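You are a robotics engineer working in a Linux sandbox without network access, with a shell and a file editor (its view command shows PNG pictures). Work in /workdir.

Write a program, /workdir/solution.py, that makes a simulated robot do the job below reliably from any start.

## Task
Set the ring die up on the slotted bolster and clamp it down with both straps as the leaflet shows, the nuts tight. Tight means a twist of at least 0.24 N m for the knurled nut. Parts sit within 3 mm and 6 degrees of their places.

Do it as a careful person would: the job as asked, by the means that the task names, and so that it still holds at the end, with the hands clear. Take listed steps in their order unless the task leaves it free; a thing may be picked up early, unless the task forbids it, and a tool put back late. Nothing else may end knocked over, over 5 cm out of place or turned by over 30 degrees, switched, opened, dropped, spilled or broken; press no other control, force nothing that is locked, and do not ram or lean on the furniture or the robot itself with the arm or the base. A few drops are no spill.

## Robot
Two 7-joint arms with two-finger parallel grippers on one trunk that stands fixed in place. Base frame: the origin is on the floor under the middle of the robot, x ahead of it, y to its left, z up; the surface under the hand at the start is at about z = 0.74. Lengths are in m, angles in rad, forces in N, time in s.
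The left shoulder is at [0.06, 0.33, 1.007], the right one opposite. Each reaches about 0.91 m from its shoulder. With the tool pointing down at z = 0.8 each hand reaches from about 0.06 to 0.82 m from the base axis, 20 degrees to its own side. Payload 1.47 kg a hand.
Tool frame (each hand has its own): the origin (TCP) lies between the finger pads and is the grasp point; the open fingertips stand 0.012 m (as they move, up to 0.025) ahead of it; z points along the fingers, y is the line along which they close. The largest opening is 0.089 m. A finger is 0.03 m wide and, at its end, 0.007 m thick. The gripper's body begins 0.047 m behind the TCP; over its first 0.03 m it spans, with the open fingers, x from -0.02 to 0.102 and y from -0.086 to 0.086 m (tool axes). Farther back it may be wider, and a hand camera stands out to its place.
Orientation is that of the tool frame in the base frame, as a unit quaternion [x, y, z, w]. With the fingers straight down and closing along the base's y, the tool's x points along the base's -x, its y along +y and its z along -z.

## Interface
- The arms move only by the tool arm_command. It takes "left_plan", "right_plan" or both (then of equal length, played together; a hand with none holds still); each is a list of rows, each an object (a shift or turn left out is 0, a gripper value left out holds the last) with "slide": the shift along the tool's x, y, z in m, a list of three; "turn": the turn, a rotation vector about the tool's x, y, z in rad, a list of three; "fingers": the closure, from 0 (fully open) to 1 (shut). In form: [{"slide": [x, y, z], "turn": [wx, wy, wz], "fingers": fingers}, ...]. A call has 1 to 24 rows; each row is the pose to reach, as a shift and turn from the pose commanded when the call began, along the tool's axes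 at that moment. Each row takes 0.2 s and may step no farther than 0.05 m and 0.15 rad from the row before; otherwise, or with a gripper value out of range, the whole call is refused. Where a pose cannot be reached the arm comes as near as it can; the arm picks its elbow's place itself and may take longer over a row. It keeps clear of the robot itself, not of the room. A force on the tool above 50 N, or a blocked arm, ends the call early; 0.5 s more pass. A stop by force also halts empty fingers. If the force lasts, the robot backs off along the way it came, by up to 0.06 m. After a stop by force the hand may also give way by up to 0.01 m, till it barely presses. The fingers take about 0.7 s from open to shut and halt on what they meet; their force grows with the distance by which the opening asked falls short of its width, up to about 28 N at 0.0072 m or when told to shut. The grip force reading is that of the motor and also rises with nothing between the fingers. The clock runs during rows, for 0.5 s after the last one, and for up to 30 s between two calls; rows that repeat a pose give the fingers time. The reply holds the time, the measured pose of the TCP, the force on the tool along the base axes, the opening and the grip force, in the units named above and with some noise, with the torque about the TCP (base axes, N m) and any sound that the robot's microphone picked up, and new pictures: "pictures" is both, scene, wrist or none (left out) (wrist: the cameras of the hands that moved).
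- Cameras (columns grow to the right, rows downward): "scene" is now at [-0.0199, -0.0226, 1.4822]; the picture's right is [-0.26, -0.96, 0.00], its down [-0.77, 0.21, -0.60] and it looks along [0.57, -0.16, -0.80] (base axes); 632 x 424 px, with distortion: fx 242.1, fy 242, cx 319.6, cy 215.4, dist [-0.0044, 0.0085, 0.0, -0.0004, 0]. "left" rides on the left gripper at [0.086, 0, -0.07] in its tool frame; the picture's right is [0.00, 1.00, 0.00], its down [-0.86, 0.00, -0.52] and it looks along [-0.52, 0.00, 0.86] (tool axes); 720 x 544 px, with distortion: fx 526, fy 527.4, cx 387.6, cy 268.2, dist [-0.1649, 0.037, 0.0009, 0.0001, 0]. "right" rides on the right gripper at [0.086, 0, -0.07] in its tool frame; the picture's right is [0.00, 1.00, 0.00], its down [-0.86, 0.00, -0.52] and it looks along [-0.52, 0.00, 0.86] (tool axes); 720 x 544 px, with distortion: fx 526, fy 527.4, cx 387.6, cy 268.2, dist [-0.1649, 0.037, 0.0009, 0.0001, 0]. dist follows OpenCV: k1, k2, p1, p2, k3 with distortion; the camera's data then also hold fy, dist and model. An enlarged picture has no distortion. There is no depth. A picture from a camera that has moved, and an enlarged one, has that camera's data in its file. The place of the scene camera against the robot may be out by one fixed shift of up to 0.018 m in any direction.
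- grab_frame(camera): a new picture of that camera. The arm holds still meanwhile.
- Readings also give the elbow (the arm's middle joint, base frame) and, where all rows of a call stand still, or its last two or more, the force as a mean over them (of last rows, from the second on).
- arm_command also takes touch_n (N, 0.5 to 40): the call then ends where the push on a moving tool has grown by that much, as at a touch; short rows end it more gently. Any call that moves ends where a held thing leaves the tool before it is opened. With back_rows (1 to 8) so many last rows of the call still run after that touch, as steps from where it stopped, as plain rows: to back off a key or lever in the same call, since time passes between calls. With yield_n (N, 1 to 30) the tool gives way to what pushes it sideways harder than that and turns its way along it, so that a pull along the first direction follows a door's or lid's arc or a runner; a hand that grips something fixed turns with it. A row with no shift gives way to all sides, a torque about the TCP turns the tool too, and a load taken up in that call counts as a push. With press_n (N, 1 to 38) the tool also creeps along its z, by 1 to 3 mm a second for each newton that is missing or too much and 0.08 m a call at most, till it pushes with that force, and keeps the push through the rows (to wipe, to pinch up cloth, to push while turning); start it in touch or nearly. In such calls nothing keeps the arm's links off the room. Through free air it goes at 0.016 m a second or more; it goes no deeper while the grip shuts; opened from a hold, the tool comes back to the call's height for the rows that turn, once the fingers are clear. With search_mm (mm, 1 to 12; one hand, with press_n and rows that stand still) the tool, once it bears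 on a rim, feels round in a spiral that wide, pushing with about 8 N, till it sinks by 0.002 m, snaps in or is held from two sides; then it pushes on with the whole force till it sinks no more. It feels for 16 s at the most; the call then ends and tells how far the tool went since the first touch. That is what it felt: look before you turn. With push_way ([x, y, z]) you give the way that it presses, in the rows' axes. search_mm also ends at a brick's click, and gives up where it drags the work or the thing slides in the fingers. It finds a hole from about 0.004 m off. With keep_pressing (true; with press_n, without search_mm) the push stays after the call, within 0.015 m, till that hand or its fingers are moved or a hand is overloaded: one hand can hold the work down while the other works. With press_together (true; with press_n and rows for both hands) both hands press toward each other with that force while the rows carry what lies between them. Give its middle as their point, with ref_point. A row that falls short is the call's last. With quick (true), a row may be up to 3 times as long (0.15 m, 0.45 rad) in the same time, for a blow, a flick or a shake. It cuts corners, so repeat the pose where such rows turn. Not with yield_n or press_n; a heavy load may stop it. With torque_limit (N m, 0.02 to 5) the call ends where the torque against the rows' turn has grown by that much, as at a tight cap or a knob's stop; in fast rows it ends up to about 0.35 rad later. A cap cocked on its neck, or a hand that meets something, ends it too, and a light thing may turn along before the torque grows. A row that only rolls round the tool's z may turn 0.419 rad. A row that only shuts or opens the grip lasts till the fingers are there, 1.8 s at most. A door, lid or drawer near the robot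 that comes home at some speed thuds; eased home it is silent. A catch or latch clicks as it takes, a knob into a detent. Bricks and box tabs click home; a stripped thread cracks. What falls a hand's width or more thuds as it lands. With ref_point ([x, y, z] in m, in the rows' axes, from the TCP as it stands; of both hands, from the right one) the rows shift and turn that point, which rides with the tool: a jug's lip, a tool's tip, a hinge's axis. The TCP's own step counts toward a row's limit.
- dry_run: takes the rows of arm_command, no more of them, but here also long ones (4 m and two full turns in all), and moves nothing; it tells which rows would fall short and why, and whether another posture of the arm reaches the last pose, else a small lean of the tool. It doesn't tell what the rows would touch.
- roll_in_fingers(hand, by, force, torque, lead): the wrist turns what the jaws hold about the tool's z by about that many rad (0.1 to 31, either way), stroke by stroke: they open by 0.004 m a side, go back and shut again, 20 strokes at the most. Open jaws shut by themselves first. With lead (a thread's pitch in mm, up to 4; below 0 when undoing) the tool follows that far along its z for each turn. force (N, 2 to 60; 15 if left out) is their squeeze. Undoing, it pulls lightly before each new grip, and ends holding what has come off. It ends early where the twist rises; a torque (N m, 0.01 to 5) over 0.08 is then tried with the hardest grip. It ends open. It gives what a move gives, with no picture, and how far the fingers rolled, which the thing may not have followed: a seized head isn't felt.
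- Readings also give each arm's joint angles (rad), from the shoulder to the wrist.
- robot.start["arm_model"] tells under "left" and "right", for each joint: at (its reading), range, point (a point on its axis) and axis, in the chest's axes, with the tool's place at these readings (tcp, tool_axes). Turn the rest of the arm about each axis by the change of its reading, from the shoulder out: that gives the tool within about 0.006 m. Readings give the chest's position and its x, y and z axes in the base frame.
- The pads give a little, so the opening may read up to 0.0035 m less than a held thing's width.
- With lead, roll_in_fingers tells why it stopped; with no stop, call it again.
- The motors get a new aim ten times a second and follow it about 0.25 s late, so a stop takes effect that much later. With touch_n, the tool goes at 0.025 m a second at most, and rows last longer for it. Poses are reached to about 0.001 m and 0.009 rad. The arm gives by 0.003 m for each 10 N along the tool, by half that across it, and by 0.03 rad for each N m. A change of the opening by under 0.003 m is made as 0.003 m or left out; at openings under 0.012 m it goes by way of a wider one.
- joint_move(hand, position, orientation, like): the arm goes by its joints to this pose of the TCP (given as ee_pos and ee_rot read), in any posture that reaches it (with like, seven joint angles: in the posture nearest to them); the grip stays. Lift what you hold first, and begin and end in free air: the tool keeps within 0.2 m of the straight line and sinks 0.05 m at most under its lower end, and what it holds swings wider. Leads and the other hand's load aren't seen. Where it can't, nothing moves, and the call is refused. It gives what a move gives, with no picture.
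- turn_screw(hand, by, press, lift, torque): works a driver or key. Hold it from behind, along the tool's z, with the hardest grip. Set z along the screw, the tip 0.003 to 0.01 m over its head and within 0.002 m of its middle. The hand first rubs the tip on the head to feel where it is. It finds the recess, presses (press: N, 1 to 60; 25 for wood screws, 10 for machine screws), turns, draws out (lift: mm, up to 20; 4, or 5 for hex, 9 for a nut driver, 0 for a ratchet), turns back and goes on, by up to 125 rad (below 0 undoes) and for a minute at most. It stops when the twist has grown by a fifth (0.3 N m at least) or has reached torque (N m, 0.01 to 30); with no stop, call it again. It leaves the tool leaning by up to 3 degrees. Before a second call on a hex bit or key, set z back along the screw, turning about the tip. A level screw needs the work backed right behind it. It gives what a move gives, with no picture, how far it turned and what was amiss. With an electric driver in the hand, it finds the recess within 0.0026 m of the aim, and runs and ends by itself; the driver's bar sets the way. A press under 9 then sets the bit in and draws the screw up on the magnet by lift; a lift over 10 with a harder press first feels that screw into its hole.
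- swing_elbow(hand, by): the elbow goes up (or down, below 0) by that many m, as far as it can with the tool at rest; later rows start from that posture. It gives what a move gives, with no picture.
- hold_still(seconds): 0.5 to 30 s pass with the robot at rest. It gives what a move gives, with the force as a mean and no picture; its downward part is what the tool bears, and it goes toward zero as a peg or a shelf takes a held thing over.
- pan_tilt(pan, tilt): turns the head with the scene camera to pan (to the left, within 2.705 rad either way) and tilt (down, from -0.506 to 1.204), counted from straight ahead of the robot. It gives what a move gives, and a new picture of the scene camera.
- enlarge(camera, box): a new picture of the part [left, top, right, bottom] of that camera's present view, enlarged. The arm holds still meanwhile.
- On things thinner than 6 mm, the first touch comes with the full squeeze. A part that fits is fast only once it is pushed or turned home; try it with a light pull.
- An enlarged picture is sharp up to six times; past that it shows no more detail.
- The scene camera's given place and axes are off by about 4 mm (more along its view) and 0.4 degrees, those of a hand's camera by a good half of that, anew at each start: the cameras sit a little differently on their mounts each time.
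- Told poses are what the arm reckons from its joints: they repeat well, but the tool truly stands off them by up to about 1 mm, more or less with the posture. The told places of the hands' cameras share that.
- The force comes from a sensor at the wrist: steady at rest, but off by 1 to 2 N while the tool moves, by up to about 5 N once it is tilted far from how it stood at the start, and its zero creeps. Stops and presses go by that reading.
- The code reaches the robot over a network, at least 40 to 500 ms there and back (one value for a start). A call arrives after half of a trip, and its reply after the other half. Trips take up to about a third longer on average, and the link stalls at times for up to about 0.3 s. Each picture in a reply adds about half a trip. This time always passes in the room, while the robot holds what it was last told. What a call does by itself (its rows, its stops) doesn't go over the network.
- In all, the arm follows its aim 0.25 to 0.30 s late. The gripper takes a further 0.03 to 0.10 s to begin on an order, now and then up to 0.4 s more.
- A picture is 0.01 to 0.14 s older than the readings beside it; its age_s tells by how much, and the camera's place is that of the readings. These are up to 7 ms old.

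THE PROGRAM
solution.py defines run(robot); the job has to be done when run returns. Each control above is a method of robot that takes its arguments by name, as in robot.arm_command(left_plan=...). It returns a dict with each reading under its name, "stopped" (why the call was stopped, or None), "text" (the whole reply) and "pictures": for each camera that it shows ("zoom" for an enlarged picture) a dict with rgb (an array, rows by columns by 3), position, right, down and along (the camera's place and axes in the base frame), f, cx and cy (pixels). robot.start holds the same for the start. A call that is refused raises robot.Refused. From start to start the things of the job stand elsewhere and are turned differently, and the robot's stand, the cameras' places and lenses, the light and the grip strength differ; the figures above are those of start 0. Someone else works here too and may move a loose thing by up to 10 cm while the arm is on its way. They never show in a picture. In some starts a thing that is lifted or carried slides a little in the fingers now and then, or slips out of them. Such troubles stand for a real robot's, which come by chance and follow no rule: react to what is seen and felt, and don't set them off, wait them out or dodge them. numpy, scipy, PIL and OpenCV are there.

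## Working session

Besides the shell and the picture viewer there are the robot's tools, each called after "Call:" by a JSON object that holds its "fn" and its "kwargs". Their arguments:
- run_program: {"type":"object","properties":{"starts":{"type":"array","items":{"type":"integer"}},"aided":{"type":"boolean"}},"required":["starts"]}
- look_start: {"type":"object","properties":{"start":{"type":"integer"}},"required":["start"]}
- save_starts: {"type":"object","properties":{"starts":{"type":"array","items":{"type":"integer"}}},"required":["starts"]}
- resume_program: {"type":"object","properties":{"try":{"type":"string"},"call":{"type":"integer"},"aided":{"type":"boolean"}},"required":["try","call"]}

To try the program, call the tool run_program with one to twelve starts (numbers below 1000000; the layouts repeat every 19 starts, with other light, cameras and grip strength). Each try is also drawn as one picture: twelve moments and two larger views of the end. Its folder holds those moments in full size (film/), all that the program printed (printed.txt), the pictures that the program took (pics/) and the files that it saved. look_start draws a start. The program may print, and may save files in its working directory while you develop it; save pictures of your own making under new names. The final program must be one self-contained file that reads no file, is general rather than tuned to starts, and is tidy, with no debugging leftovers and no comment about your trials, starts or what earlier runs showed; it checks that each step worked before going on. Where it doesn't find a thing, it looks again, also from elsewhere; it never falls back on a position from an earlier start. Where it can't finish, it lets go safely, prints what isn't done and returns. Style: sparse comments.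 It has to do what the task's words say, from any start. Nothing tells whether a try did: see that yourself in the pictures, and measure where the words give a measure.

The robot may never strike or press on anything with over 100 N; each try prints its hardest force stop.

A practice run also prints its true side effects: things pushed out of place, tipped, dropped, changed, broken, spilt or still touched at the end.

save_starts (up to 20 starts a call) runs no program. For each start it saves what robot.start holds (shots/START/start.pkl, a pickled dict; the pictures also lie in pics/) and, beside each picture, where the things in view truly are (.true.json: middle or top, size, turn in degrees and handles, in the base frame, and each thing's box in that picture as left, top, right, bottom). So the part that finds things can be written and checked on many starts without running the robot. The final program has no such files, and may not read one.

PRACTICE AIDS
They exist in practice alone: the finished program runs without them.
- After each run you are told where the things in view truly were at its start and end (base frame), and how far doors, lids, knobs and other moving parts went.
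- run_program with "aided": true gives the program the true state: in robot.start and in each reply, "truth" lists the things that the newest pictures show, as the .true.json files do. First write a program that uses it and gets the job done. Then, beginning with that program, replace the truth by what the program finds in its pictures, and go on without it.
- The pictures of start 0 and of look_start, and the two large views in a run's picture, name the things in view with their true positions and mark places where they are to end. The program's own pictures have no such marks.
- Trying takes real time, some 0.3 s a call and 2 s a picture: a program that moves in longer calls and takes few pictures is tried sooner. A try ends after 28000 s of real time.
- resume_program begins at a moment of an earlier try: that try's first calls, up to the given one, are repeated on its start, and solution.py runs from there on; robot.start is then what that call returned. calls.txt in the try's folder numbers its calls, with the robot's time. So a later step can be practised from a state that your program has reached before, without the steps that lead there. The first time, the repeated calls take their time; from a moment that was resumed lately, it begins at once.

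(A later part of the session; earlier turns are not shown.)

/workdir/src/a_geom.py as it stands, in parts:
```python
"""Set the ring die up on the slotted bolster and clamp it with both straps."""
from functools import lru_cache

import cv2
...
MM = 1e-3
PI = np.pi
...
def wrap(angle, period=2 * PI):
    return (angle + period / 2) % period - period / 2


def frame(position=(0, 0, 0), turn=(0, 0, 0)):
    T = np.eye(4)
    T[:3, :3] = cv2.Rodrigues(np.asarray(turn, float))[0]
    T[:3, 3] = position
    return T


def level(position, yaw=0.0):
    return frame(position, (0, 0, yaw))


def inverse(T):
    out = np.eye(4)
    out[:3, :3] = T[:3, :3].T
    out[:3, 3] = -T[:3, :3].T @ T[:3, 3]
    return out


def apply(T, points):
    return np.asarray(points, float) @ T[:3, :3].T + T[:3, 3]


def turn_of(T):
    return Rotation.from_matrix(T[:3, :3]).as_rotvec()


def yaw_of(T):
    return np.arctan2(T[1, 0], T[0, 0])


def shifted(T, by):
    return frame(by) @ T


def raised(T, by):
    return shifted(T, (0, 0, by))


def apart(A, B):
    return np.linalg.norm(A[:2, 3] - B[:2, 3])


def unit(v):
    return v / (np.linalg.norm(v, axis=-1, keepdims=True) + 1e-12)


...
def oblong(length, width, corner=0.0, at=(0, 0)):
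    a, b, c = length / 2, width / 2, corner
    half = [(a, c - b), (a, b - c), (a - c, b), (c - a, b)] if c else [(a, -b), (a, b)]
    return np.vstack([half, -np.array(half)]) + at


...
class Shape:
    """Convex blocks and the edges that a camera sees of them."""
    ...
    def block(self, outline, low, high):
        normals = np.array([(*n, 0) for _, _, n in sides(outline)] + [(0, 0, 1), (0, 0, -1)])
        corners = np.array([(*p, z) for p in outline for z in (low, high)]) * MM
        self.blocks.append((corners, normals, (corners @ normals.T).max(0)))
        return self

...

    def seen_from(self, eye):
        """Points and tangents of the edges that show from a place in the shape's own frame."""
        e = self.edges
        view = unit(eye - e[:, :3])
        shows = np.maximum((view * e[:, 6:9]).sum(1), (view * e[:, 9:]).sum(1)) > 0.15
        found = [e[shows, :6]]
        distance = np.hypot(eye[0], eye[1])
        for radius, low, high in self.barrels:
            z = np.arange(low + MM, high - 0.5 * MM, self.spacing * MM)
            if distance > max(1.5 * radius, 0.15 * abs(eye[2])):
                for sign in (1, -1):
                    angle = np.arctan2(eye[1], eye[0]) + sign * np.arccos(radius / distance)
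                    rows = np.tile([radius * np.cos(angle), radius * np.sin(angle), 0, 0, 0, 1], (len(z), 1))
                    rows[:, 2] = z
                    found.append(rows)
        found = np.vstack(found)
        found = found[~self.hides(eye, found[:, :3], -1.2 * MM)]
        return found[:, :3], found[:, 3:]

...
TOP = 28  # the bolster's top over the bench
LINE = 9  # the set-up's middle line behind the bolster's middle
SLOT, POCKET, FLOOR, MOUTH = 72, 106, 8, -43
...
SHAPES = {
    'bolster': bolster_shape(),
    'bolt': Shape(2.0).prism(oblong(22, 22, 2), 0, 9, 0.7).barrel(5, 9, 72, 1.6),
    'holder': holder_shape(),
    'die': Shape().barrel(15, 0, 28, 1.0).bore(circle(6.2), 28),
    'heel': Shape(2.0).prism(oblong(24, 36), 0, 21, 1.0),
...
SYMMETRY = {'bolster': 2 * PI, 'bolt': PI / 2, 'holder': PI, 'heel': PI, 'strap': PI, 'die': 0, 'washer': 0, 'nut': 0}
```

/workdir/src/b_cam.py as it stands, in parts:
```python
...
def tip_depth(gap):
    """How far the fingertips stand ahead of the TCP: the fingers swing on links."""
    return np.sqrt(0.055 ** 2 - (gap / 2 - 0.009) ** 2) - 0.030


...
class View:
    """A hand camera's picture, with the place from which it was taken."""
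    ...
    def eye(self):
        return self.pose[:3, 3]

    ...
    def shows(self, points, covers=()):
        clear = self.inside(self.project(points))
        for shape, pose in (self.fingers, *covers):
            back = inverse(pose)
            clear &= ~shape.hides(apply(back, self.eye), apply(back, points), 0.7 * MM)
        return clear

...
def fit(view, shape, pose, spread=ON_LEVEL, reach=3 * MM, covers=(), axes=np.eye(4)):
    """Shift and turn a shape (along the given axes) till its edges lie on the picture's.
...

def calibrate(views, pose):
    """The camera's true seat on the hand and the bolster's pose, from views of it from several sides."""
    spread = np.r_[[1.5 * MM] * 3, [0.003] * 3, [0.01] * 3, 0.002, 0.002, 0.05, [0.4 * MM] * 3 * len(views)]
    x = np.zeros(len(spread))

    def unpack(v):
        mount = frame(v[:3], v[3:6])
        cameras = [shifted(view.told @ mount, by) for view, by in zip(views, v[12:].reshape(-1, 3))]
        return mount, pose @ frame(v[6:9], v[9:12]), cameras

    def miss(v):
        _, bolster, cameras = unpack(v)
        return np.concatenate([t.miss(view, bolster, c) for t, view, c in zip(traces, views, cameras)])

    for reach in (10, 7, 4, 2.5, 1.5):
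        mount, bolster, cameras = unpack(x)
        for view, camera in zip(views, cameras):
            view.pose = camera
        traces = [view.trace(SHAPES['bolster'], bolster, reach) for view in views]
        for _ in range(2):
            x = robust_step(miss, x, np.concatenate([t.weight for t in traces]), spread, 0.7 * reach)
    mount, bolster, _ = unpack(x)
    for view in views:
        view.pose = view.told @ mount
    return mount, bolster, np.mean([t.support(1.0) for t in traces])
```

```bash
cd /workdir && python3 - <<'EOF'
import re
s=open('src/a_geom.py').read()
s=s.replace("from functools import lru_cache\n","from functools import cached_property\n")
s=s.replace('''    def seen_from(self, eye):''','''    @cached_property
    def cloud(self):
        """Points all over the surface."""
        found = [self.corners, self.edges[:, :3]]
        for corners, normals, offsets in self.blocks:
            steps = [np.linspace(a, b, int((b - a) / (1.6 * self.spacing * MM)) + 2)
                     for a, b in zip(corners.min(0), corners.max(0))]
            grid = np.stack(np.meshgrid(*steps), -1).reshape(-1, 3)
            found.append(grid[abs((grid @ normals.T - offsets).max(1) + MM) < 1.01 * MM])
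        return np.vstack(found)

    def seen_from(self, eye):''')
open('src/a_geom.py','w').write(s)
EOF
cat > src/d_arm.py <<'EOF'


# ---------------------------------------------------------------- arms

OPEN = 0.089


class Trouble(Exception):
    """A step that did not work."""


def hand_pose(position, heading, lean=0.0):
    """Fingers down with the camera toward heading; a lean swings the fingertips to the camera's side."""
    return level(position, heading) @ frame(turn=(PI, 0, 0)) @ frame(turn=(0, lean, 0))


def hand_boxes(gap, load=None):
    """The hand as boxes that reach up from an end: middle x, y, half sizes x, y and the end's z (tool axes)."""
    inner, tip = gap / MM / 2, tip_depth(gap) / MM
    knuckle = 51 + 0.84 * inner
    boxes = [(0, 0, 37, 52, -47), (60, 0, 43, 20, -60), (-40, 0, 16, 20, -80), (0, 0, 50, 50, -100)]
    for outer, half, end in ((inner + 7, 15.5, tip), (inner + 13.5, 15.5, tip - 9),
                             ((inner + 13.5 + knuckle) / 2, 10, tip - 40), (knuckle, 10, tip - 50)):
        boxes += [(0, sign * (outer + inner) / 2, half, (outer - inner) / 2, end) for sign in (1, -1)]
    boxes = np.array(boxes) * MM
    if load is not None:
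        low, high = load.min(0), load.max(0)
        boxes = np.vstack([boxes, [*(low + high)[:2] / 2, *(high - low)[:2] / 2, high[2]]])
    return boxes


def distances(pose, boxes, cloud):
    """For each point and box: how far the point lies beside the box, and how far beyond its end."""
    near = cloud[np.linalg.norm(cloud[:, :2] - pose[:2, 3], axis=1) < 0.15]
    q = apply(inverse(pose), near)[:, None]
    beside = np.maximum(abs(q[..., 0] - boxes[:, 0]) - boxes[:, 2], abs(q[..., 1] - boxes[:, 1]) - boxes[:, 3])
    return beside, q[..., 2] - boxes[:, 4]


def clearance(pose, boxes, cloud):
    return np.maximum(*distances(pose, boxes, cloud)).min(initial=1.0)


def lift_needed(pose, boxes, cloud, margin):
    beside, beyond = distances(pose, boxes, cloud)
    return (margin - beyond[beside < margin]).max(initial=0.0)


class Arm:
    def __init__(self, robot, hand):
        self.robot, self.hand = robot, hand
        self.side = 1 if hand == 'right' else -1
        self.shoulder = np.array([0.06, -0.33 * self.side, 1.007])
        self.mount = np.eye(4)
        self.thing = self.hold = None  # what the fingers hold, and its pose in the tool frame
        self.note(robot.start)

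    def note(self, reply):
        self.reply = reply
        self.tool = frame(self.reading('ee_pos'), Rotation.from_quat(self.reading('ee_rot')).as_rotvec())
        self.gap = self.reading('finger_gap')
        return not reply['stopped']

    def reading(self, name):
        return self.reply[f'{self.hand}_{name}']

    def boxes(self, gap=None):
        load = None if self.thing is None else apply(self.hold, self.thing.shape.corners)
        return hand_boxes(max(self.gap, gap or 0), load)

    def bearing(self, position):
        return np.arctan2(position[1] - self.shoulder[1], position[0] - self.shoulder[0])

    def wrist(self, pose):
        return wrap(self.bearing(pose[:3, 3]) - yaw_of(pose))

    def reaches(self, pose):
        along = pose[:3, 2]
        wrist = pose[:3, 3] - 0.247 * along - self.shoulder
        wrist -= 0.076 * unit(np.cross(np.cross(along, wrist), along))
        return np.linalg.norm(wrist) < 0.638 and abs(self.wrist(pose)) < 2.6

    def route(self, start, goal, step=0.045):
        """Poses along the straight line, turning the way round that the wrist allows."""
        ends = [np.r_[T[:3, 3], self.wrist(T), turn_of(inverse(hand_pose(T[:3, 3], yaw_of(T))) @ T)]
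                for T in (start, goal)]
        change = ends[1] - ends[0]
        count = max(1, np.ceil(np.linalg.norm(change[:3]) / step))
        while True:
            states = ends[0] + np.outer(np.arange(count + 1) / count, change)
            poses = [hand_pose(s[:3], self.bearing(s) - s[3]) @ frame(turn=s[4:]) for s in states]
            if max(np.linalg.norm(turn_of(inverse(a) @ b)) for a, b in zip(poses, poses[1:])) < 3 * step:
                return poses[1:]
            count = np.ceil(1.2 * count)

    def play(self, poses, gap=None, **options):
        """Run through the poses; False where the move was stopped."""
        for k in range(0, len(poses), 22):
            steps = [inverse(self.tool) @ pose for pose in poses[k:k + 22]]
            rows = [{'slide': step[:3, 3].tolist(), 'turn': turn_of(step).tolist()} for step in steps]
            if gap is not None:
                rows[0]['fingers'] = float(np.clip(1 - gap / OPEN, 0, 1))
            if not self.note(self.robot.arm_command(**{self.hand + '_plan': rows}, **options)):
                return False
        return True

    def go(self, *goals, gap=None):
        poses = [self.tool]
        for goal in goals:
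            poses += self.route(poses[-1], goal) + [goal]
        if not self.play(poses[1:], gap):
            raise Trouble(f'the {self.hand} arm was stopped: {self.reply["stopped"]}')

    def feel(self, goal, force, speed=0.01):
        """Move toward the goal till the push has grown by force; True at a touch."""
        count = int(np.linalg.norm(goal[:3, 3] - self.tool[:3, 3]) / (0.2 * speed)) + 1
        way, turn = goal[:3, 3] - self.tool[:3, 3], turn_of(inverse(self.tool) @ goal)
        poses = [shifted(self.tool, way * t) @ frame(turn=turn * min(1, 2 * t))
                 for t in np.arange(1, count + 1) / count]
        return not self.play(poses, touch_n=force)

    def grip(self, gap):
        self.play([self.tool], gap)

    def jump(self, pose):
        like = [self.side * self.bearing(pose[:3, 3]), 0, 0, 1.7, 0, 1.4, self.side * self.wrist(pose)]
        return self.note(self.robot.joint_move(
            hand=self.hand, position=pose[:3, 3].tolist(),
            orientation=Rotation.from_matrix(pose[:3, :3]).as_quat().tolist(), like=[float(a) for a in like]))

    def look(self):
        self.note(self.robot.grab_frame(camera=self.hand))
        return View(self.reply['pictures'][self.hand], self.tool, self.gap, self.mount)
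EOF
cat > src/e_job.py <<'EOF'


# ---------------------------------------------------------------- the job

# width across the fingers, the fingertips' height over the foot, and how far over its seat it meets a rim (mm)
WIDTH = {'bolt': 10, 'holder': 56, 'die': 30, 'heel': 36, 'strap': 30, 'washer': 26, 'nut': 34}
TIPS = {'bolt': 45, 'holder': 4, 'die': 20, 'heel': 7, 'strap': 2.5, 'washer': 1.7, 'nut': 4}
ENTRY = {'bolt': 20, 'holder': 12, 'die': 18, 'heel': 3, 'strap': 34, 'washer': 22, 'nut': 14}
# what goes where on the bolster, in the leaflet's order: kind, x and the foot's height (mm)
STEPS = [('bolt', SLOT, FLOOR), ('bolt', -SLOT, FLOOR), ('holder', 0, TOP), ('die', 0, TOP),
         ('heel', POCKET, TOP - 3), ('heel', -POCKET, TOP - 3), ('strap', SLOT, 46), ('strap', -SLOT, 46),
         ('washer', SLOT, 58), ('washer', -SLOT, 58), ('nut', SLOT, 66), ('nut', -SLOT, 66)]
STATIONS = [((0.52, -0.42), PI / 2), ((0.52, -0.12), PI / 2), ((0.52, -0.02), -PI / 2), ((0.52, -0.25), -PI / 2)]
HIGH = 1.07


class Job:
    def __init__(self, robot):
        self.right, self.left = Arm(robot, 'right'), Arm(robot, 'left')
        self.bench = Bench()
        self.bench.robot = robot  #dev

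    def travel(self, arm, goal, gap=None, margin=12 * MM):
        """Up, across and down to the goal, clear of all that stands on the bench."""
        cloud, boxes = self.bench.cloud(arm.thing), arm.boxes(gap)
        path = [arm.tool] + arm.route(arm.tool, goal, 0.012)
        floor = min(arm.tool[2, 3], goal[2, 3])
        path = [raised(pose, floor - pose[2, 3]) for pose in path]
        height = floor + max(lift_needed(pose, boxes, cloud, margin) for pose in path)
        height = max(height, goal[2, 3])
        goal = raised(goal, lift_needed(goal, boxes, cloud, margin))
        corners = [raised(arm.tool, max(height - arm.tool[2, 3], 0)), raised(goal, height - goal[2, 3]), goal]
        arm.go(*corners, gap=gap)
        if np.linalg.norm(arm.tool[:3, 3] - goal[:3, 3]) > 6 * MM:
            raise Trouble(f'the {arm.hand} arm fell short')

    def survey(self):
        self.left.jump(hand_pose((0.25, 0.5, HIGH), -PI / 2))
        arm, views = self.right, []
        for place, heading in STATIONS:
            pose = hand_pose((*place, HIGH), heading)
            arm.go(pose) if views else arm.jump(pose)
            views.append(arm.look())
            self.bench.seed(arm.reply)  #dev
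        return views

    def gauge(self, views):
        """Find the camera's seat on the hand by sight and the bolster's height by touch."""
        arm, bolster = self.right, self.bench.bolster
        views = [view for view in views if view.shows(apply(bolster.pose, bolster.shape.corners)).mean() > 0.5]
        for side in (1, -1):
            place = apply(bolster.pose, (-0.02 * side, 0, 0.14))
            self.travel(arm, hand_pose(place, yaw_of(bolster.pose) + PI / 2 * (1 - side)))
            views.append(arm.look())
        _, bolster.pose, support = calibrate(views, bolster.pose, 0.01)
        log('cal0', bolster.pose[:3, 3] * 1e3, support)  #dev
        gap = 0.02
        spot = hand_pose(apply(bolster.pose, (0, -0.035, TOP * MM + tip_depth(gap))), yaw_of(arm.tool))
        self.travel(arm, raised(spot, 0.03), gap)
        arm.go(raised(spot, 6 * MM))
        if not arm.feel(raised(spot, -6 * MM), 3, 0.004):
            raise Trouble('the bolster was not felt')
        log('touch', arm.tool[2, 3] - tip_depth(arm.gap) - TOP * MM, arm.gap, arm.reading('force'), arm.reply['stopped'])  #dev
        bolster.pose[2, 3] = self.bench.z = arm.tool[2, 3] - tip_depth(arm.gap) - TOP * MM
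        arm.go(raised(spot, 0.03))
        arm.mount, bolster.pose, support = calibrate(views, bolster.pose, 0.2 * MM)
        log('cal1', bolster.pose[:3, 3] * 1e3, support, arm.mount[:3, 3] * 1e3, turn_of(arm.mount) * 1e3)  #dev
        for thing in self.bench.things:
            thing.pose[2, 3] = self.bench.z

    def grasps(self, arm, thing):
        """Tool poses for taking an upright thing, with the opening for each and a merit."""
        kind, cloud = thing.kind, self.bench.cloud(thing)
        width = WIDTH[kind] * MM
        height = TIPS[kind] * MM + tip_depth(width)
        period = SYMMETRY[kind] or PI / 12
        found = []
        for heading in yaw_of(thing.pose) + np.arange(0, 2 * PI - 0.01, period):
            pose = hand_pose(thing.pose[:3, 3] + (0, 0, height), heading)
            if not arm.reaches(pose) or not arm.reaches(raised(pose, 0.07)):
                continue
            for slack in (6 * MM, 4 * MM, 2.5 * MM):
                room = clearance(pose, hand_boxes(width + 2 * slack), cloud)
                merit = min(room, slack) + 0.1 * min(room, 0.01) - 0.3 * MM * abs(arm.wrist(pose) - arm.wrist(arm.tool))
                found.append((merit, pose, width + 2 * slack))
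        return sorted(found, key=lambda grasp: -grasp[0])

    def pick(self, arm, thing):
        _, pose, gap = self.grasps(arm, thing)[0]
        self.travel(arm, raised(pose, 0.07), gap)
        view = arm.look()
        was = thing.pose
        thing.pose, support, share = fit(view, thing.shape, thing.pose, reach=4 * MM)
        merit, pose, gap = self.grasps(arm, thing)[0]
        log('see', thing.kind, (thing.pose - was)[:3, 3] * 1e3, support, share, 'merit', merit * 1e3)  #dev
        arm.go(raised(pose, 0.07), raised(pose, 0.03), gap=gap)
        if arm.feel(pose, 6, 0.02):
            raise Trouble('touched')
        log(' at', (inverse(pose) @ arm.tool)[:3, 3] * 1e3, turn_of(inverse(pose) @ arm.tool) * 1e3)  #dev
        arm.grip(0)
        view = arm.look()
        thing.pose, support, share = fit(view, thing.shape, thing.pose, (0.01, 0.01, 0.5 * MM, 0, 0, 0.2))
        arm.thing, arm.hold = thing, inverse(arm.tool) @ thing.pose
        log(' hold', arm.gap * 1e3, arm.reading('finger_force'), arm.hold[:3, 3] * 1e3, (thing.pose[2, 3] - self.bench.z) * 1e3, np.degrees(wrap(yaw_of(arm.hold), PI / 2)), support, share)  #dev

    def goal(self, arm, seat):
        """The tool pose that puts the held thing on that seat, with the least turn of the wrist."""
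        period = SYMMETRY[arm.thing.kind]
        if period:
            poses = [seat @ level((0, 0, 0), turn) @ inverse(arm.hold) for turn in np.arange(0, 2 * PI - 0.01, period)]
        else:
            turns = yaw_of(arm.hold) + np.arange(4) * PI / 2
            poses = [seat @ level((0, 0, 0), turn) @ inverse(arm.hold) for turn in turns]
        poses = [pose for pose in poses if arm.reaches(pose) and abs(arm.wrist(pose)) < 2.3]
        return min(poses, key=lambda pose: abs(arm.wrist(pose) - arm.wrist(arm.tool)))

    def place(self, arm, x, z):
        thing, bench = arm.thing, self.bench
        kind, bolster = thing.kind, bench.bolster
        local = frame(np.array([x, MOUTH - 1 if kind == 'bolt' else LINE, z]) * MM)
        goal = self.goal(arm, bolster.pose @ local)
        rise = max(ENTRY[kind] + 30, 95 - z) * MM
        sight = raised(goal, rise) @ frame((-0.045, 0, 0))
        self.travel(arm, sight)
        view = arm.look()
        seen, support, share = fit(view, thing.shape, arm.tool @ arm.hold, (0.003, 0.001, 0.003, 0.01, 0.05, 0.02), axes=arm.tool)
        change = inverse(arm.tool) @ seen @ inverse(arm.hold)
        log(' carry', ((inverse(arm.tool) @ seen) - arm.hold)[:3, 3] * 1e3, turn_of(change) * 1e3, support, share, arm.gap * 1e3)  #dev
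        covers = [(thing.shape, seen)] + [(t.shape, t.pose) for t in bench.things if t.seated]
        was = bolster.pose
        bolster.pose, support, share = fit(view, bolster.shape, bolster.pose, (0.002, 0.002, 0.3 * MM, 0, 0, 0.005), 2 * MM, covers)
        log(' bolster', (bolster.pose - was)[:3, 3] * 1e3, np.degrees(yaw_of(bolster.pose)), support, share)  #dev
        seat = bolster.pose @ local
        if kind in ('die', 'strap', 'washer', 'nut'):
            base = min((t for t in bench.things if t.seated and t.kind in ('bolt', 'holder')), key=lambda t: apart(t.pose, seat))
            others = [(bolster.shape, bolster.pose)] + [c for c in covers if c[1] is not base.pose]
            base.pose, support, share = fit(view, base.shape, base.pose, (0.002, 0.002, 0.3 * MM, 0, 0, 0.01), 2 * MM, others)
            log(' base', apply(inverse(bolster.pose), base.pose[:3, 3]) * 1e3, support, share)  #dev
            seat[:2, 3] = base.pose[:2, 3]
        goal = self.goal(arm, seat)
        entry = ENTRY[kind] * MM
        arm.go(raised(goal, rise), raised(goal, entry + 10 * MM))
        log(' near', (inverse(raised(goal, entry + 10 * MM)) @ arm.tool)[:3, 3] * 1e3, turn_of(inverse(goal) @ arm.tool) * 1e3)  #dev
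        arm.go(raised(goal, entry + 3 * MM))
        log(' near', (inverse(raised(goal, entry + 3 * MM)) @ arm.tool)[:3, 3] * 1e3, turn_of(inverse(goal) @ arm.tool) * 1e3)  #dev
        touched = arm.feel(raised(goal, -3 * MM), 5, 0.008)
        log(' down', touched, (inverse(goal) @ arm.tool)[:3, 3] * 1e3, arm.reading('force'), arm.reply['stopped'])  #dev
        if kind == 'bolt':
            end = shifted(arm.tool, bolster.pose[:3, 1] * (LINE - MOUTH + 1) * MM)
            arm.go(raised(arm.tool, 0.5 * MM))
            touched = arm.feel(shifted(end, bolster.pose[:3, 1] * 3 * MM), 6, 0.015)
            log(' slid', touched, (inverse(end) @ arm.tool)[:3, 3] * 1e3, arm.reading('force'), arm.reply['stopped'])  #dev
        if kind == 'nut':
            for _ in range(4):
                arm.note(arm.robot.roll_in_fingers(hand=arm.hand, by=31, lead=1.5, torque=0.35))
                log(' roll', (inverse(goal) @ arm.tool)[:3, 3] * 1e3, arm.reply['text'].split('time')[0][-400:])  #dev
                print(arm.reply['text'])  #dev
                if arm.reply['stopped']:
                    break
        thing.pose, thing.seated = arm.tool @ arm.hold, True
        arm.grip((WIDTH[kind] + 10) * MM)
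        arm.thing = None
        arm.go(raised(arm.tool, 0.07))
        view = arm.look()
        covers = [(t.shape, t.pose) for t in bench.things if t is not thing]
        thing.pose = level(thing.pose[:3, 3], yaw_of(thing.pose))
        thing.pose, support, share = fit(view, thing.shape, thing.pose, (0.003, 0.003, 0.002, 0, 0, 0.1), 3 * MM, covers)
        log(' ends', apply(inverse(bolster.pose), thing.pose[:3, 3]) * 1e3, np.degrees(wrap(yaw_of(thing.pose) - yaw_of(bolster.pose), PI / 2)), support, share)  #dev

    def work(self):
        self.gauge(self.survey())
        for kind, x, z in STEPS:
            thing = next(t for t in self.bench.things if t.kind == kind and not t.seated)
            self.pick(self.right, thing)
            self.place(self.right, x, z)


def run(robot):
    try:
        Job(robot).work()
    except Trouble as trouble:
        print('Not done:', trouble)
EOF
cat > src/c_bench.py <<'EOF'


# ---------------------------------------------------------------- the bench

LEAFLET = Shape(8.0).block(oblong(420, 2), 0, 327)


class Thing:
    def __init__(self, kind, pose):
        self.kind, self.shape, self.pose = kind, SHAPES[kind], pose
        self.seated = False


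class Bench:
    def __init__(self):
        self.z = 0.74
        self.things = []
        self.leaflet = None

    @property
    def bolster(self):
        return next(thing for thing in self.things if thing.kind == 'bolster')

    def cloud(self, without=None):
        clouds = [apply(thing.pose, thing.shape.cloud) for thing in self.things if thing is not without]
        if self.leaflet is not None:
            clouds.append(apply(self.leaflet, LEAFLET.cloud))
        return np.vstack(clouds)

    def seed(self, reply):
        names = {'die holder': 'holder', 'ring die': 'die', 'tee bolt': 'bolt', 'heel block': 'heel', 'clamp strap': 'strap', 'thick washer': 'washer', 'knurled nut': 'nut', 'slotted bolster': 'bolster'}
        for t in reply['truth']:
            if t['name'] in names:
                pose = level((*t['centre'][:2], 0.74), np.radians(t['yaw']))
                if not any(apart(pose, o.pose) < 0.005 for o in self.things):
                    self.things.append(Thing(names[t['name']], pose))
            elif t['name'] == 'leaflet' and t['centre'][1] < 0.15:
                self.leaflet = level((*t['centre'][:2], 0.74), np.radians(t['yaw'])) @ frame((0, -0.0965, 0), (-0.63, 0, 0))


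def log(*items):
    print(*[np.round(np.asarray(i, float), 2) if isinstance(i, (np.ndarray, list)) else round(float(i), 4 if abs(i) < 1 else 2) if isinstance(i, (float, np.floating)) else i for i in items])
np.set_printoptions(suppress=True, linewidth=200)
EOF
python3 - <<'EOF'
s=open('/workdir/src/b_cam.py').read()
s=s.replace("def calibrate(views, pose):","def calibrate(views, pose, rise):")
s=s.replace("[0.01] * 3, 0.002, 0.002, 0.05,","0.01, 0.01, rise, 0.002, 0.002, 0.05,")
s=s.replace("    return mount, bolster, np.mean(","    return mount, level(bolster[:3, 3], yaw_of(bolster)), np.mean(")
open('/workdir/src/b_cam.py','w').write(s)
EOF
cat > build.sh <<'EOF'
#!/bin/bash
# build.sh [final]
cd /workdir
if [ "$1" = final ]; then cat src/*.py | grep -v '#dev$' > solution.py; else cat src/*.py > solution.py; fi
python3 -m py_compile solution.py && wc -l solution.py
EOF
chmod +x build.sh && ./build.sh && python3 - <<'EOF'
import sys; sys.path.insert(0,'/workdir')
from devlib import *
for s in range(19):
    v,parts,truth=survey(s)
    print(s,len(parts),[(k,round(float(np.hypot(p[0,3]-0.06,p[1,3]+0.33)),2)) for k,p in parts if np.hypot(p[0,3]-0.06,p[1,3]+0.33)>0.69])
EOF
```

```text
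764 solution.py
0 13 [('bolt', 0.74)]
1 13 []
2 13 [('bolt', 0.8), ('strap', 0.72)]
3 13 []
4 13 []
5 13 [('nut', 0.72)]
6 13 [('heel', 0.8)]
7 13 []
8 13 [('heel', 0.69)]
9 13 [('die', 0.72), ('heel', 0.81), ('nut', 0.75)]
10 13 [('bolt', 0.79), ('strap', 0.75)]
11 13 [('strap', 0.7), ('washer', 0.7), ('bolt', 0.7), ('nut', 0.81)]
12 13 [('bolt', 0.7), ('washer', 0.78)]
13 13 []
14 13 [('heel', 0.76), ('strap', 0.72)]
15 13 []
16 13 []
17 13 []
18 13 [('strap', 0.77), ('bolt', 0.76)]
```

Call:
{"fn": "run_program", "kwargs": {"starts": [1], "aided": true}}

```text
start 1: the program crashed; ended at 10 s after 3 calls; force stops 0; side effects: none; picture: runs/009_start1/film.png
truly, at the start (base frame, m): die holder middle [0.383, -0.45, 0.749], turned 107.0 degrees; ring die middle [0.485, -0.356, 0.754], turned -162.0 degrees; tee bolt middle [0.67, -0.168, 0.776], turned 93.0 degrees; heel block middle [0.442, -0.219, 0.75], turned 33.0 degrees; clamp strap middle [0.367, 0.006, 0.746], turned -116.0 degrees; tee bolt middle [0.504, -0.53, 0.776], turned -141.0 degrees; heel block middle [0.515, -0.463, 0.75], turned -93.0 degrees; clamp strap middle [0.609, -0.333, 0.746], turned 171.0 degrees; thick washer middle [0.369, -0.221, 0.744], turned 176.0 degrees; knurled nut middle [0.636, 0.049, 0.749], turned -120.0 degrees; knurled nut middle [0.67, -0.254, 0.749], turned 100.0 degrees; slotted bolster middle [0.539, -0.16, 0.76], turned -90.0 degrees; clip carton middle [0.418, 0.22, 0.749], turned 0.0 degrees; tag carton middle [0.528, 0.22, 0.749], turned 0.0 degrees; ear defenders middle [0.1, -0.85, 1.001], turned 170.0 degrees; leaflet middle [0.821, -0.149, 0.873], turned -88.0 degrees
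truly, at the end (base frame, m): die holder middle [0.383, -0.45, 0.749], turned 107.0 degrees; ring die middle [0.485, -0.356, 0.754], turned -162.0 degrees; tee bolt middle [0.67, -0.168, 0.776], turned 93.0 degrees; heel block middle [0.442, -0.219, 0.75], turned 33.0 degrees; clamp strap middle [0.367, 0.006, 0.746], turned -116.0 degrees; tee bolt middle [0.504, -0.53, 0.776], turned -141.0 degrees; heel block middle [0.515, -0.463, 0.75], turned -93.0 degrees; clamp strap middle [0.609, -0.333, 0.746], turned 171.0 degrees; thick washer middle [0.369, -0.221, 0.744], turned 176.0 degrees; knurled nut middle [0.636, 0.049, 0.749], turned -120.0 degrees; knurled nut middle [0.67, -0.254, 0.749], turned 100.0 degrees; brown mailer front wall middle [0.371, 0.49, 0.741], turned to 0.0 degrees (shut 90.0, open 0.0); brown mailer left front ear middle [0.372, 0.611, 0.741], turned to -0.0 degrees (shut 90.0, open 0.0); brown mailer right front ear middle [0.372, 0.369, 0.741], turned to -0.0 degrees (shut 90.0, open 0.0); brown mailer middle [0.462, 0.49, 0.741], turned -90.0 degrees; brown mailer left outer wall middle [0.462, 0.62, 0.741], turned to -0.0 degrees (shut 90.0, open 0.0)
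truly, parts that move: brown mailer front wall turns from 90 (shut) to 0 (open) degrees: 0 at the start, 0 to 0 on the way, 0 at the end; brown mailer left front ear turns from 90 (shut) to 0 (open) degrees: -0 at the start, -0 to -0 on the way, -0 at the end; brown mailer right front ear turns from 90 (shut) to 0 (open) degrees: -0 at the start, -0 to -0 on the way, -0 at the end; brown mailer left outer wall turns from 90 (shut) to 0 (open) degrees: -0 at the start, -0 to -0 on the way, -0 at the end
Traceback (most recent call last):
  File "solution.py", line 762, in run
    Job(robot).work()
    ~~~~~~~~~~~~~~~^^
  File "solution.py", line 753, in work
    self.gauge(self.survey())
               ~~~~~~~~~~~^^
  File "solution.py", line 625, in survey
    views.append(arm.look())
                 ~~~~~~~~^^
  File "solution.py", line 581, in look
    self.note(self.robot.grab_frame(camera=self.hand))
    ~~~~~~~~~^^^^^^^^^^^^^^^^^^^^^^^^^^^^^^^^^^^^^^^^^
  File "solution.py", line 509, in note
    self.tool = frame(self.reading('ee_pos'), Rotation.from_quat(self.reading('ee_rot')).as_rotvec())
                      ~~~~~~~~~~~~^^^^^^^^^^
  File "solution.py", line 514, in reading
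    return self.reply[f'{self.hand}_{name}']
           ~~~~~~~~~~^^^^^^^^^^^^^^^^^^^^^^^
KeyError: 'right_ee_pos'
```

Call:
{"fn": "run_program", "kwargs": {"starts": [1], "aided": true}}

```text
start 1: the program ran to its end; ended at 539 s after 185 calls; force stops 0; side effects: cl strap1 is still touched; picture: runs/010_start1/film.png
truly, at the start (base frame, m): die holder middle [0.383, -0.45, 0.749], turned 107.0 degrees; ring die middle [0.485, -0.356, 0.754], turned -162.0 degrees; tee bolt middle [0.67, -0.168, 0.776], turned 93.0 degrees; heel block middle [0.442, -0.219, 0.75], turned 33.0 degrees; clamp strap middle [0.367, 0.006, 0.746], turned -116.0 degrees; tee bolt middle [0.504, -0.53, 0.776], turned -141.0 degrees; heel block middle [0.515, -0.463, 0.75], turned -93.0 degrees; clamp strap middle [0.609, -0.333, 0.746], turned 171.0 degrees; thick washer middle [0.369, -0.221, 0.744], turned 176.0 degrees; knurled nut middle [0.636, 0.049, 0.749], turned -120.0 degrees; knurled nut middle [0.67, -0.254, 0.749], turned 100.0 degrees; slotted bolster middle [0.539, -0.16, 0.76], turned -90.0 degrees; clip carton middle [0.418, 0.22, 0.749], turned 0.0 degrees; tag carton middle [0.528, 0.22, 0.749], turned 0.0 degrees; ear defenders middle [0.1, -0.85, 1.001], turned 170.0 degrees; leaflet middle [0.821, -0.149, 0.873], turned -88.0 degrees
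truly, at the end (base frame, m): die holder middle [0.548, -0.16, 0.777], turned 90.0 degrees; ring die middle [0.548, -0.16, 0.791], turned -143.0 degrees; tee bolt middle [0.547, -0.232, 0.785], turned 87.0 degrees; heel block middle [0.548, -0.266, 0.775], turned 91.0 degrees; clamp strap middle [0.547, -0.232, 0.792], turned -90.0 degrees; heel block middle [0.549, -0.054, 0.777], turned -91.0 degrees; clamp strap middle [0.676, -0.296, 0.746], turned 166.0 degrees; thick washer middle [0.546, -0.233, 0.802], turned -171.0 degrees; knurled nut middle [0.547, -0.232, 0.815], turned 147.0 degrees; knurled nut middle [0.67, -0.254, 0.749], turned 100.0 degrees; slotted bolster middle [0.539, -0.16, 0.76], turned -90.0 degrees; leaflet middle [0.821, -0.149, 0.873], turned -88.0 degrees; brown mailer front wall middle [0.371, 0.49, 0.741], turned to 0.0 degrees (shut 90.0, open 0.0); brown mailer left front ear middle [0.372, 0.611, 0.741], turned to -0.0 degrees (shut 90.0, open 0.0); brown mailer right front ear middle [0.372, 0.369, 0.741], turned to -0.0 degrees (shut 90.0, open 0.0); brown mailer middle [0.462, 0.49, 0.741], turned -90.0 degrees
truly, parts that move: brown mailer front wall turns from 90 (shut) to 0 (open) degrees: 0 at the start, 0 to 0 on the way, 0 at the end; brown mailer left front ear turns from 90 (shut) to 0 (open) degrees: -0 at the start, -0 to -0 on the way, -0 at the end; brown mailer right front ear turns from 90 (shut) to 0 (open) degrees: -0 at the start, -0 to -0 on the way, -0 at the end; brown mailer left outer wall turns from 90 (shut) to 0 (open) degrees: -0 at the start, -0 to -0 on the way, -0 at the end; brown mailer right inner wall turns from 90 (shut) to 0 (open) degrees: 0 at the start, 0 to 0 on the way, 0 at the end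; brown mailer right outer wall turns from 90 (shut) to 0 (open) degrees: -0 at the start, -0 to -0 on the way, -0 at the end; brown mailer right lid wing turns from 90 (shut) to 0 (open) degrees: 0 at the start, 0 to 0 on the way, 0 at the end; brown mailer right back ear turns from 90 (shut) to 0 (open) degrees: 0 at the start, 0 to 0 on the way, 0 at the end
887
left_finger_force: 0.1
left_joint angles: [-0.661, -0.773, -0.04, 2.384, -0.03, 1.527, -2.26]
left_elbow: [-0.0729, 0.2289, 1.253]
right_ee_pos: [0.5479, -0.2316, 0.8388]
right_ee_rot: [-0.222, 0.975, 0.008, 0.0]
right_force: [0.5, 0.0, 0.0]
right_mean force: [0.41, 0.04, -0.04]
right_moment: [0.0, 0.08, 0.0]
right_finger_gap: 0.0503
right_finger_force: 0.0
right_joint angles: [0.483, 0.276, -0.302, 2.103, 0.136, 0.78, 2.789]
right_elbow: [0.1801, -0.284, 1.275]
chest position: [-0.0002, -0.0001, 1.007]
chest axes: [[1.0, 0.0, 0.0], [0.0, 1.0, 0.0], [0.0, 0.0, 1.0]]
fingers rolled: 20.595
strokes: 7
 roll [-0.39 -1.3  -2.42] 
time: 501.3
left_ee_pos: [0.251, 0.4994, 1.0704]
left_ee_rot: [-0.707, 0.707, 0.001, 0.002]
left_force: [-0.1, -0.2, -0.3]
left_mean force: [-0.12, -0.26, -0.31]
left_moment: [0.03, -0.03, 0.0]
left_finger_gap: 0.0887
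left_finger_force: 0.0
left_joint angles: [-0.66, -0.773, -0.042, 2.384, -0.031, 1.527, -2.258]
left_elbow: [-0.0729, 0.2289, 1.253]
right_ee_pos: [0.5466, -0.233, 0.8362]
right_ee_rot: [-0.219, 0.976, 0.009, 0.002]
right_force: [0.3, 0.2, -0.2]
right_mean force: [0.39, 0.14, -0.17]
right_moment: [-0.02, 0.05, 0.0]
right_finger_gap: 0.0503
right_finger_force: 0.1
right_joint angles: [0.466, 0.272, -0.284, 2.114, 0.133, 0.768, 2.796]
right_elbow: [0.1811, -0.2861, 1.2759]
chest position: [-0.0002, -0.0001, 1.007]
chest axes: [[1.0, 0.0, 0.0], [0.0, 1.0, 0.0], [0.0, 0.0, 1.0]]
fingers rolled: 15.708
strokes: 6
 roll [ 0.04 -0.37 -2.42] 
time: 525.8
left_ee_pos: [0.251, 0.4994, 1.0704]
left_ee_rot: [-0.707, 0.707, 0.001, 0.002]
left_force: [0.0, -0.1, -0.1]
left_mean force: [-0.07, -0.11, -0.21]
left_moment: [0.01, -0.01, 0.01]
left_finger_gap: 0.0887
left_finger_force: 0.0
left_joint angles: [-0.66, -0.773, -0.042, 2.384, -0.031, 1.527, -2.258]
left_elbow: [-0.0729, 0.2289, 1.253]
right_ee_pos: [0.5471, -0.2321, 0.8362]
right_ee_rot: [0.918, -0.396, -0.005, -0.007]
right_force: [0.2, 0.0, -0.1]
right_mean force: [0.22, 0.09, -0.1]
right_moment: [-0.01, 0.03, 0.0]
right_finger_gap: 0.0503
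right_finger_force: 0.1
right_joint angles: [0.234, 0.265, -0.044, 2.11, 0.04, 0.768, 0.977]
right_elbow: [0.1849, -0.3032, 1.2759]
chest position: [-0.0002, -0.0001, 1.007]
chest axes: [[1.0, 0.0, 0.0], [0.0, 1.0, 0.0], [0.0, 0.0, 1.0]]
fingers rolled: 1.902
strokes: 3
stopped: the twist at the wrist rose to the torque asked for
 ends [72.75  8.67 67.66] 17.01 0.7955 1.0
see nut [0.64 0.32 0.  ] 0.792 1.0 merit 6.98
Not done: touched
```

```bash
cd /workdir && grep -vE '^(left_|right_|chest|time)' runs/010_start1/printed.txt | cut -c1-200
```

```text
cal0 [ 539.1  -159.19  740.35] 0.9048
touch 0.7403 0.0196 [0.  0.1 0.4] stopped in row 11 (right hand): the force on the tool changed by as much as was asked; the commanded pose now lies on the row's line, as far along as the tool got
cal1 [ 539.1  -159.19  740.31] 0.9047 [2.8  0.38 0.31] [1.65 2.31 0.86]
see bolt [-0.   0.6  0. ] 0.8672 1.0 merit 7.0
 at [ 0.07  0.51 -0.04] [-1.3  -4.28 -1.21]
 hold 9.7 27.2 [ 0.46  0.07 68.63] 1.27 0.2043 0.811 0.6357
 carry [-0.22 -0.08  0.61] [ 7.45 12.23 -2.66] 0.8366 0.65 9.7
 bolster [-0.32  0.07 -0.04] -89.82 0.9917 0.4118
 near [-0.28  0.06 -0.  ] [ 2.85 -5.71 -0.33]
 near [-0.27 -0.24 -0.4 ] [-5.66  2.74 -0.34]
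 down True [ 0.12  0.06 -1.1 ] [ 0.1  0.  -0.4] stopped in row 17 (right hand): the force on the tool changed by as much as was asked; the commanded pose now lies on the row's line, as far along as th
 slid False [-0.38  1.19 -0.41] [-2.7  0.9 -0.5] None
 ends [71.72  9.19  9.01] 0.0217 0.8028 0.5286
see bolt [0.25 1.25 0.  ] 0.7763 1.0 merit 6.99
 at [0.01 0.07 0.16] [-0.2   6.32 -0.78]
 hold 9.7 28.0 [-0.16 -0.27 69.  ] 0.8947 -0.0597 0.7872 0.6143
 carry [-0.03  0.72  0.31] [-2.29 13.84 12.51] 0.8235 0.6619 9.7
 bolster [ 0.45 -0.21  0.07] -89.82 0.9233 0.4932
 near [-0.7   0.57  0.43] [ 0.67 -4.21 -3.49]
 near [ 0.31 -0.23 -0.27] [ 0.67 -1.39 -3.49]
 down True [ 0.31  0.17 -0.57] [-0.2  0.2  0.5] stopped in row 17 (right hand): the force on the tool changed by as much as was asked; the commanded pose now lies on the row's line, as far along as th
 slid True [-0.27  0.3  -0.3 ] [-1.3  0.4  0.3] stopped in row 19 (right hand): the force on the tool changed by as much as was asked; the commanded pose now lies on the row's line, as far along as th
 ends [-72.74   9.32   9.08] -0.2042 0.8625 0.5286
see holder [0.42 0.3  0.  ] 0.8623 1.0 merit 7.0
 at [-0.43  0.05  0.02] [-3.64  5.17  2.4 ]
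 hold 56.0 27.8 [ 0.1  -0.05 26.16] -0.2602 -0.1777 0.8891 0.867
 carry [0.38 0.2  0.17] [ 0.41 -5.97 -2.08] 0.8666 0.8716 56.0
 bolster [-0.12  0.14 -0.26] -89.83 0.9509 0.1719
 near [ 0.2  -0.47 -0.07] [ 5.05 -0.93 -2.99]
 near [-0.2   0.02  0.73] [-2.02 -2.35 -1.6 ]
 down True [-0.4   0.03 -0.27] [ 0.  -0.2 -4.6] stopped in row 11 (right hand): the force on the tool changed by as much as was asked; the commanded pose now lies on the row's line, as far along as th
 ends [ 0.49  9.31 27.58] 0.1054 0.9058 0.8991
see die [1.16 1.67 0.  ] 0.6836 1.0 merit 6.98
 at [-0.78 -0.17 -0.02] [5.24 2.92 1.67]
 hold 29.6 28.3 [-0.   -0.01 45.24] -0.347 -44.11 0.7294 0.8571
 carry [-1.39  0.48  1.39] [-0.49 15.83  1.92] 0.8204 0.8661 29.6
 bolster [ 0.25 -0.25  0.16] -89.85 0.9871 0.2715
 base [-0.    9.2  27.62] 0.9258 0.837
 near [-0.12 -0.3   0.98] [ 0.26 -0.82 -0.27]
 near [ 0.07  0.2  -0.82] [ 0.26 -0.82 -0.27]
 down True [  0.22   0.47 -16.22] [ 0.5  0.  -0.2] stopped in row 5 (right hand): the force on the tool changed by as much as was asked; the commanded pose now lies on the row's line, as far along as 
 ends [ 0.43  9.17 45.11] -44.33 0.215 0.8519
see heel [0.26 1.36 0.  ] 0.7769 1.0 merit 6.67
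 at [ 0.33 -0.79  0.36] [5.75 1.71 3.37]
 hold 35.9 27.6 [-0.05 -0.41 31.39] 0.3069 0.4793 0.8368 0.7653
 carry [ 1.56  0.1  -1.15] [  2.53  35.08 -15.73] 0.8765 0.7551 35.9
 bolster [-0.39  0.02  0.04] -89.83 0.9663 0.2964
 near [-0.1  -0.18 -0.03] [-4.34 -0.32 -8.49]
 near [ 0.1   0.43 -0.04] [ 4.14 -0.25  0.  ]
 down True [ 0.11 -0.38 -0.43] [ 0.2 -0.1  0.4] stopped in row 6 (right hand): the force on the tool changed by as much as was asked; the commanded pose now lies on the row's line, as far along as the
 ends [104.74   9.52  27.05] 1.78 0.6549 0.7857
see heel [0.61 0.72 0.  ] 0.6821 1.0 merit 7.0
 at [-0.22 -0.   -0.14] [ 1.32 -4.27  2.19]
 hold 35.9 27.7 [ 0.99 -0.54 31.22] 0.4662 -1.6 0.7851 0.7653
 carry [ 0.74  0.27 -0.41] [-7.09 36.3  12.83] 0.8601 0.7653 35.9
 bolster [ 0.26  0.08 -0.18] -89.86 0.9699 0.5226
 near [ 0.19 -0.23  0.53] [-1.43 -4.21 -0.07]
 near [-0.8   0.29 -0.17] [-1.32  4.27 -0.07]
 down True [ 0.99  0.54 -3.38] [-0.1 -0.2  0.2] stopped in row 6 (right hand): the force on the tool changed by as much as was asked; the commanded pose now lies on the row's line, as far along as the
 ends [-107.79    9.65   28.4 ] -0.378 0.7315 1.0
see strap [0.15 1.08 0.  ] 0.8736 1.0 merit 7.0
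 at [-0.94 -0.38  0.48] [ 5.51 -1.27  0.29]
 hold 30.0 27.8 [ 0.77 -0.14 26.74] 0.3506 -0.064 0.8423 0.7812
 carry [-0.35  0.1   0.58] [-6.46 -5.51 -6.1 ] 0.8475 0.7656 30.0
 bolster [-0.34 -0.02 -0.01] -89.84 0.987 0.2443
 base [72.05  8.93  9.19] 0.8049 0.6016
 near [ 0.32 -0.5   0.33] [ 1.56 -2.98 -5.38]
 near [-0.28 -0.7  -0.16] [-4.1   2.68 -1.16]
 down False [-0.08  1.29 -0.38] [-0.1  0.   2.4] None
 ends [71.69  9.89 46.62] 0.0484 0.8297 0.9113
see strap [0.86 1.08 0.  ] 0.848 1.0 merit 6.93
 at [-0.27  0.01 -0.52] [-0.43 -5.99  1.47]
 hold 0.0 22.8 [ 0.67 -4.09 27.78] 0.0058 7.54 0.1426 0.4062
 carry [ 1.66  1.2  -4.  ] [-0.38 -6.36 11.89] 0.4019 0.3828 0.0
 bolster [ 0.4  -0.07  0.08] -89.85 0.9614 0.3982
 base [-72.06   9.28   9.13] 0.8844 0.5564
 near [ 0.33 -0.86 -0.44] [0.63 3.16 2.5 ]
 near [-0.69  0.72  0.16] [0.63 3.16 2.5 ]
 down True [ -0.02   0.44 -30.24] [ 0.4 -0.3  0.2] stopped in row 7 (right hand): the force on the tool changed by as much as was asked; the commanded pose now lies on the row's line, as far along as 
 ends [-72.11   9.71  73.98] 2.48 0.1538 1.0
see washer [0.46 1.08 0.  ] 0.8182 1.0 merit 6.97
 at [-0.18  0.23  0.16] [1.4  1.43 4.61]
 hold 26.0 27.8 [ 0.23  0.39 26.55] 0.1462 7.18 0.8094 0.873
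 carry [ 0.61 -0.17 -0.09] [  1.96 -24.32  -0.02] 0.9123 0.8413 26.0
 bolster [-0.41  0.21 -0.11] -89.83 0.9944 0.2398
 base [72.03  9.45  9.35] 0.8389 0.3158
 near [-0.35 -0.31 -0.49] [ 0.76  3.05 -7.35]
 near [-0.3   0.33  0.41] [0.81 3.05 2.65]
 down True [ 0.25  0.57 -0.4 ] [0.4 0.  0.3] stopped in row 18 (right hand): the force on the tool changed by as much as was asked; the commanded pose now lies on the row's line, as far along as the t
 ends [70.67  9.19 60.14] 7.04 0.9114 0.7581
see washer [-0.43  0.45  0.  ] 0.8564 1.0 merit 6.98
 at [-0.58  0.09 -0.24] [-3.25  3.07 -4.47]
 hold 23.9 27.5 [ 0.11  0.25 26.69] 0.305 -11.08 0.7851 0.7778
 carry [ 0.47  0.24 -0.35] [  1.09 -13.66   0.01] 0.8671 0.7778 23.9
 bolster [ 0.44 -0.21 -0.02] -89.84 0.9903 0.3597
 base [-72.06   9.26   9.27] 0.0 0.0
 near [0.38 0.85 0.12] [ 2.15 -0.43 -3.64]
 near [-0.18 -0.01 -0.38] [ 2.15 -0.43 -3.64]
 down False [-0.34 -0.16  3.02] [ 0.   0.  -0.6] None
 ends [-74.06   9.63  54.79] -11.34 0.4938 0.1452
see nut [-0.03  0.74  0.  ] 0.7794 1.0 merit 6.97
 at [ 0.55 -0.74  0.72] [-1.82  2.16 -3.67]
 hold 33.6 28.0 [ 0.16  0.78 27.71] 0.3882 17.93 0.7045 0.8846
 carry [-5.05 -0.72  4.01] [  5.24 -56.39  -1.57] 0.6518 0.9135 33.6
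 bolster [-0.37 -0.04  0.04] -89.84 0.9967 0.2624
 base [71.84  8.86  9.31] 0.8154 0.2742
 near [-0.32 -0.39  0.28] [ 7.34 -2.88 -4.19]
 near [ 0.19  0.11 -0.41] [-5.17 -1.   -4.19]
 down True [ 0.02  0.37 -8.71] [ 0.3  0.  -0.2] stopped in row 7 (right hand): the force on the tool changed by as much as was asked; the commanded pose now lies on the row's line, as far along as the
 roll [-0.02  0.58 -5.01] 
fingers rolled: 20.595
strokes: 7
 roll [-0.39 -1.3  -2.42] 
fingers rolled: 15.708
strokes: 6
 roll [ 0.04 -0.37 -2.42] 
fingers rolled: 1.902
strokes: 3
stopped: the twist at the wrist rose to the torque asked for
 ends [72.75  8.67 67.66] 17.01 0.7955 1.0
see nut [0.64 0.32 0.  ] 0.792 1.0 merit 6.98
Not done: touched
```

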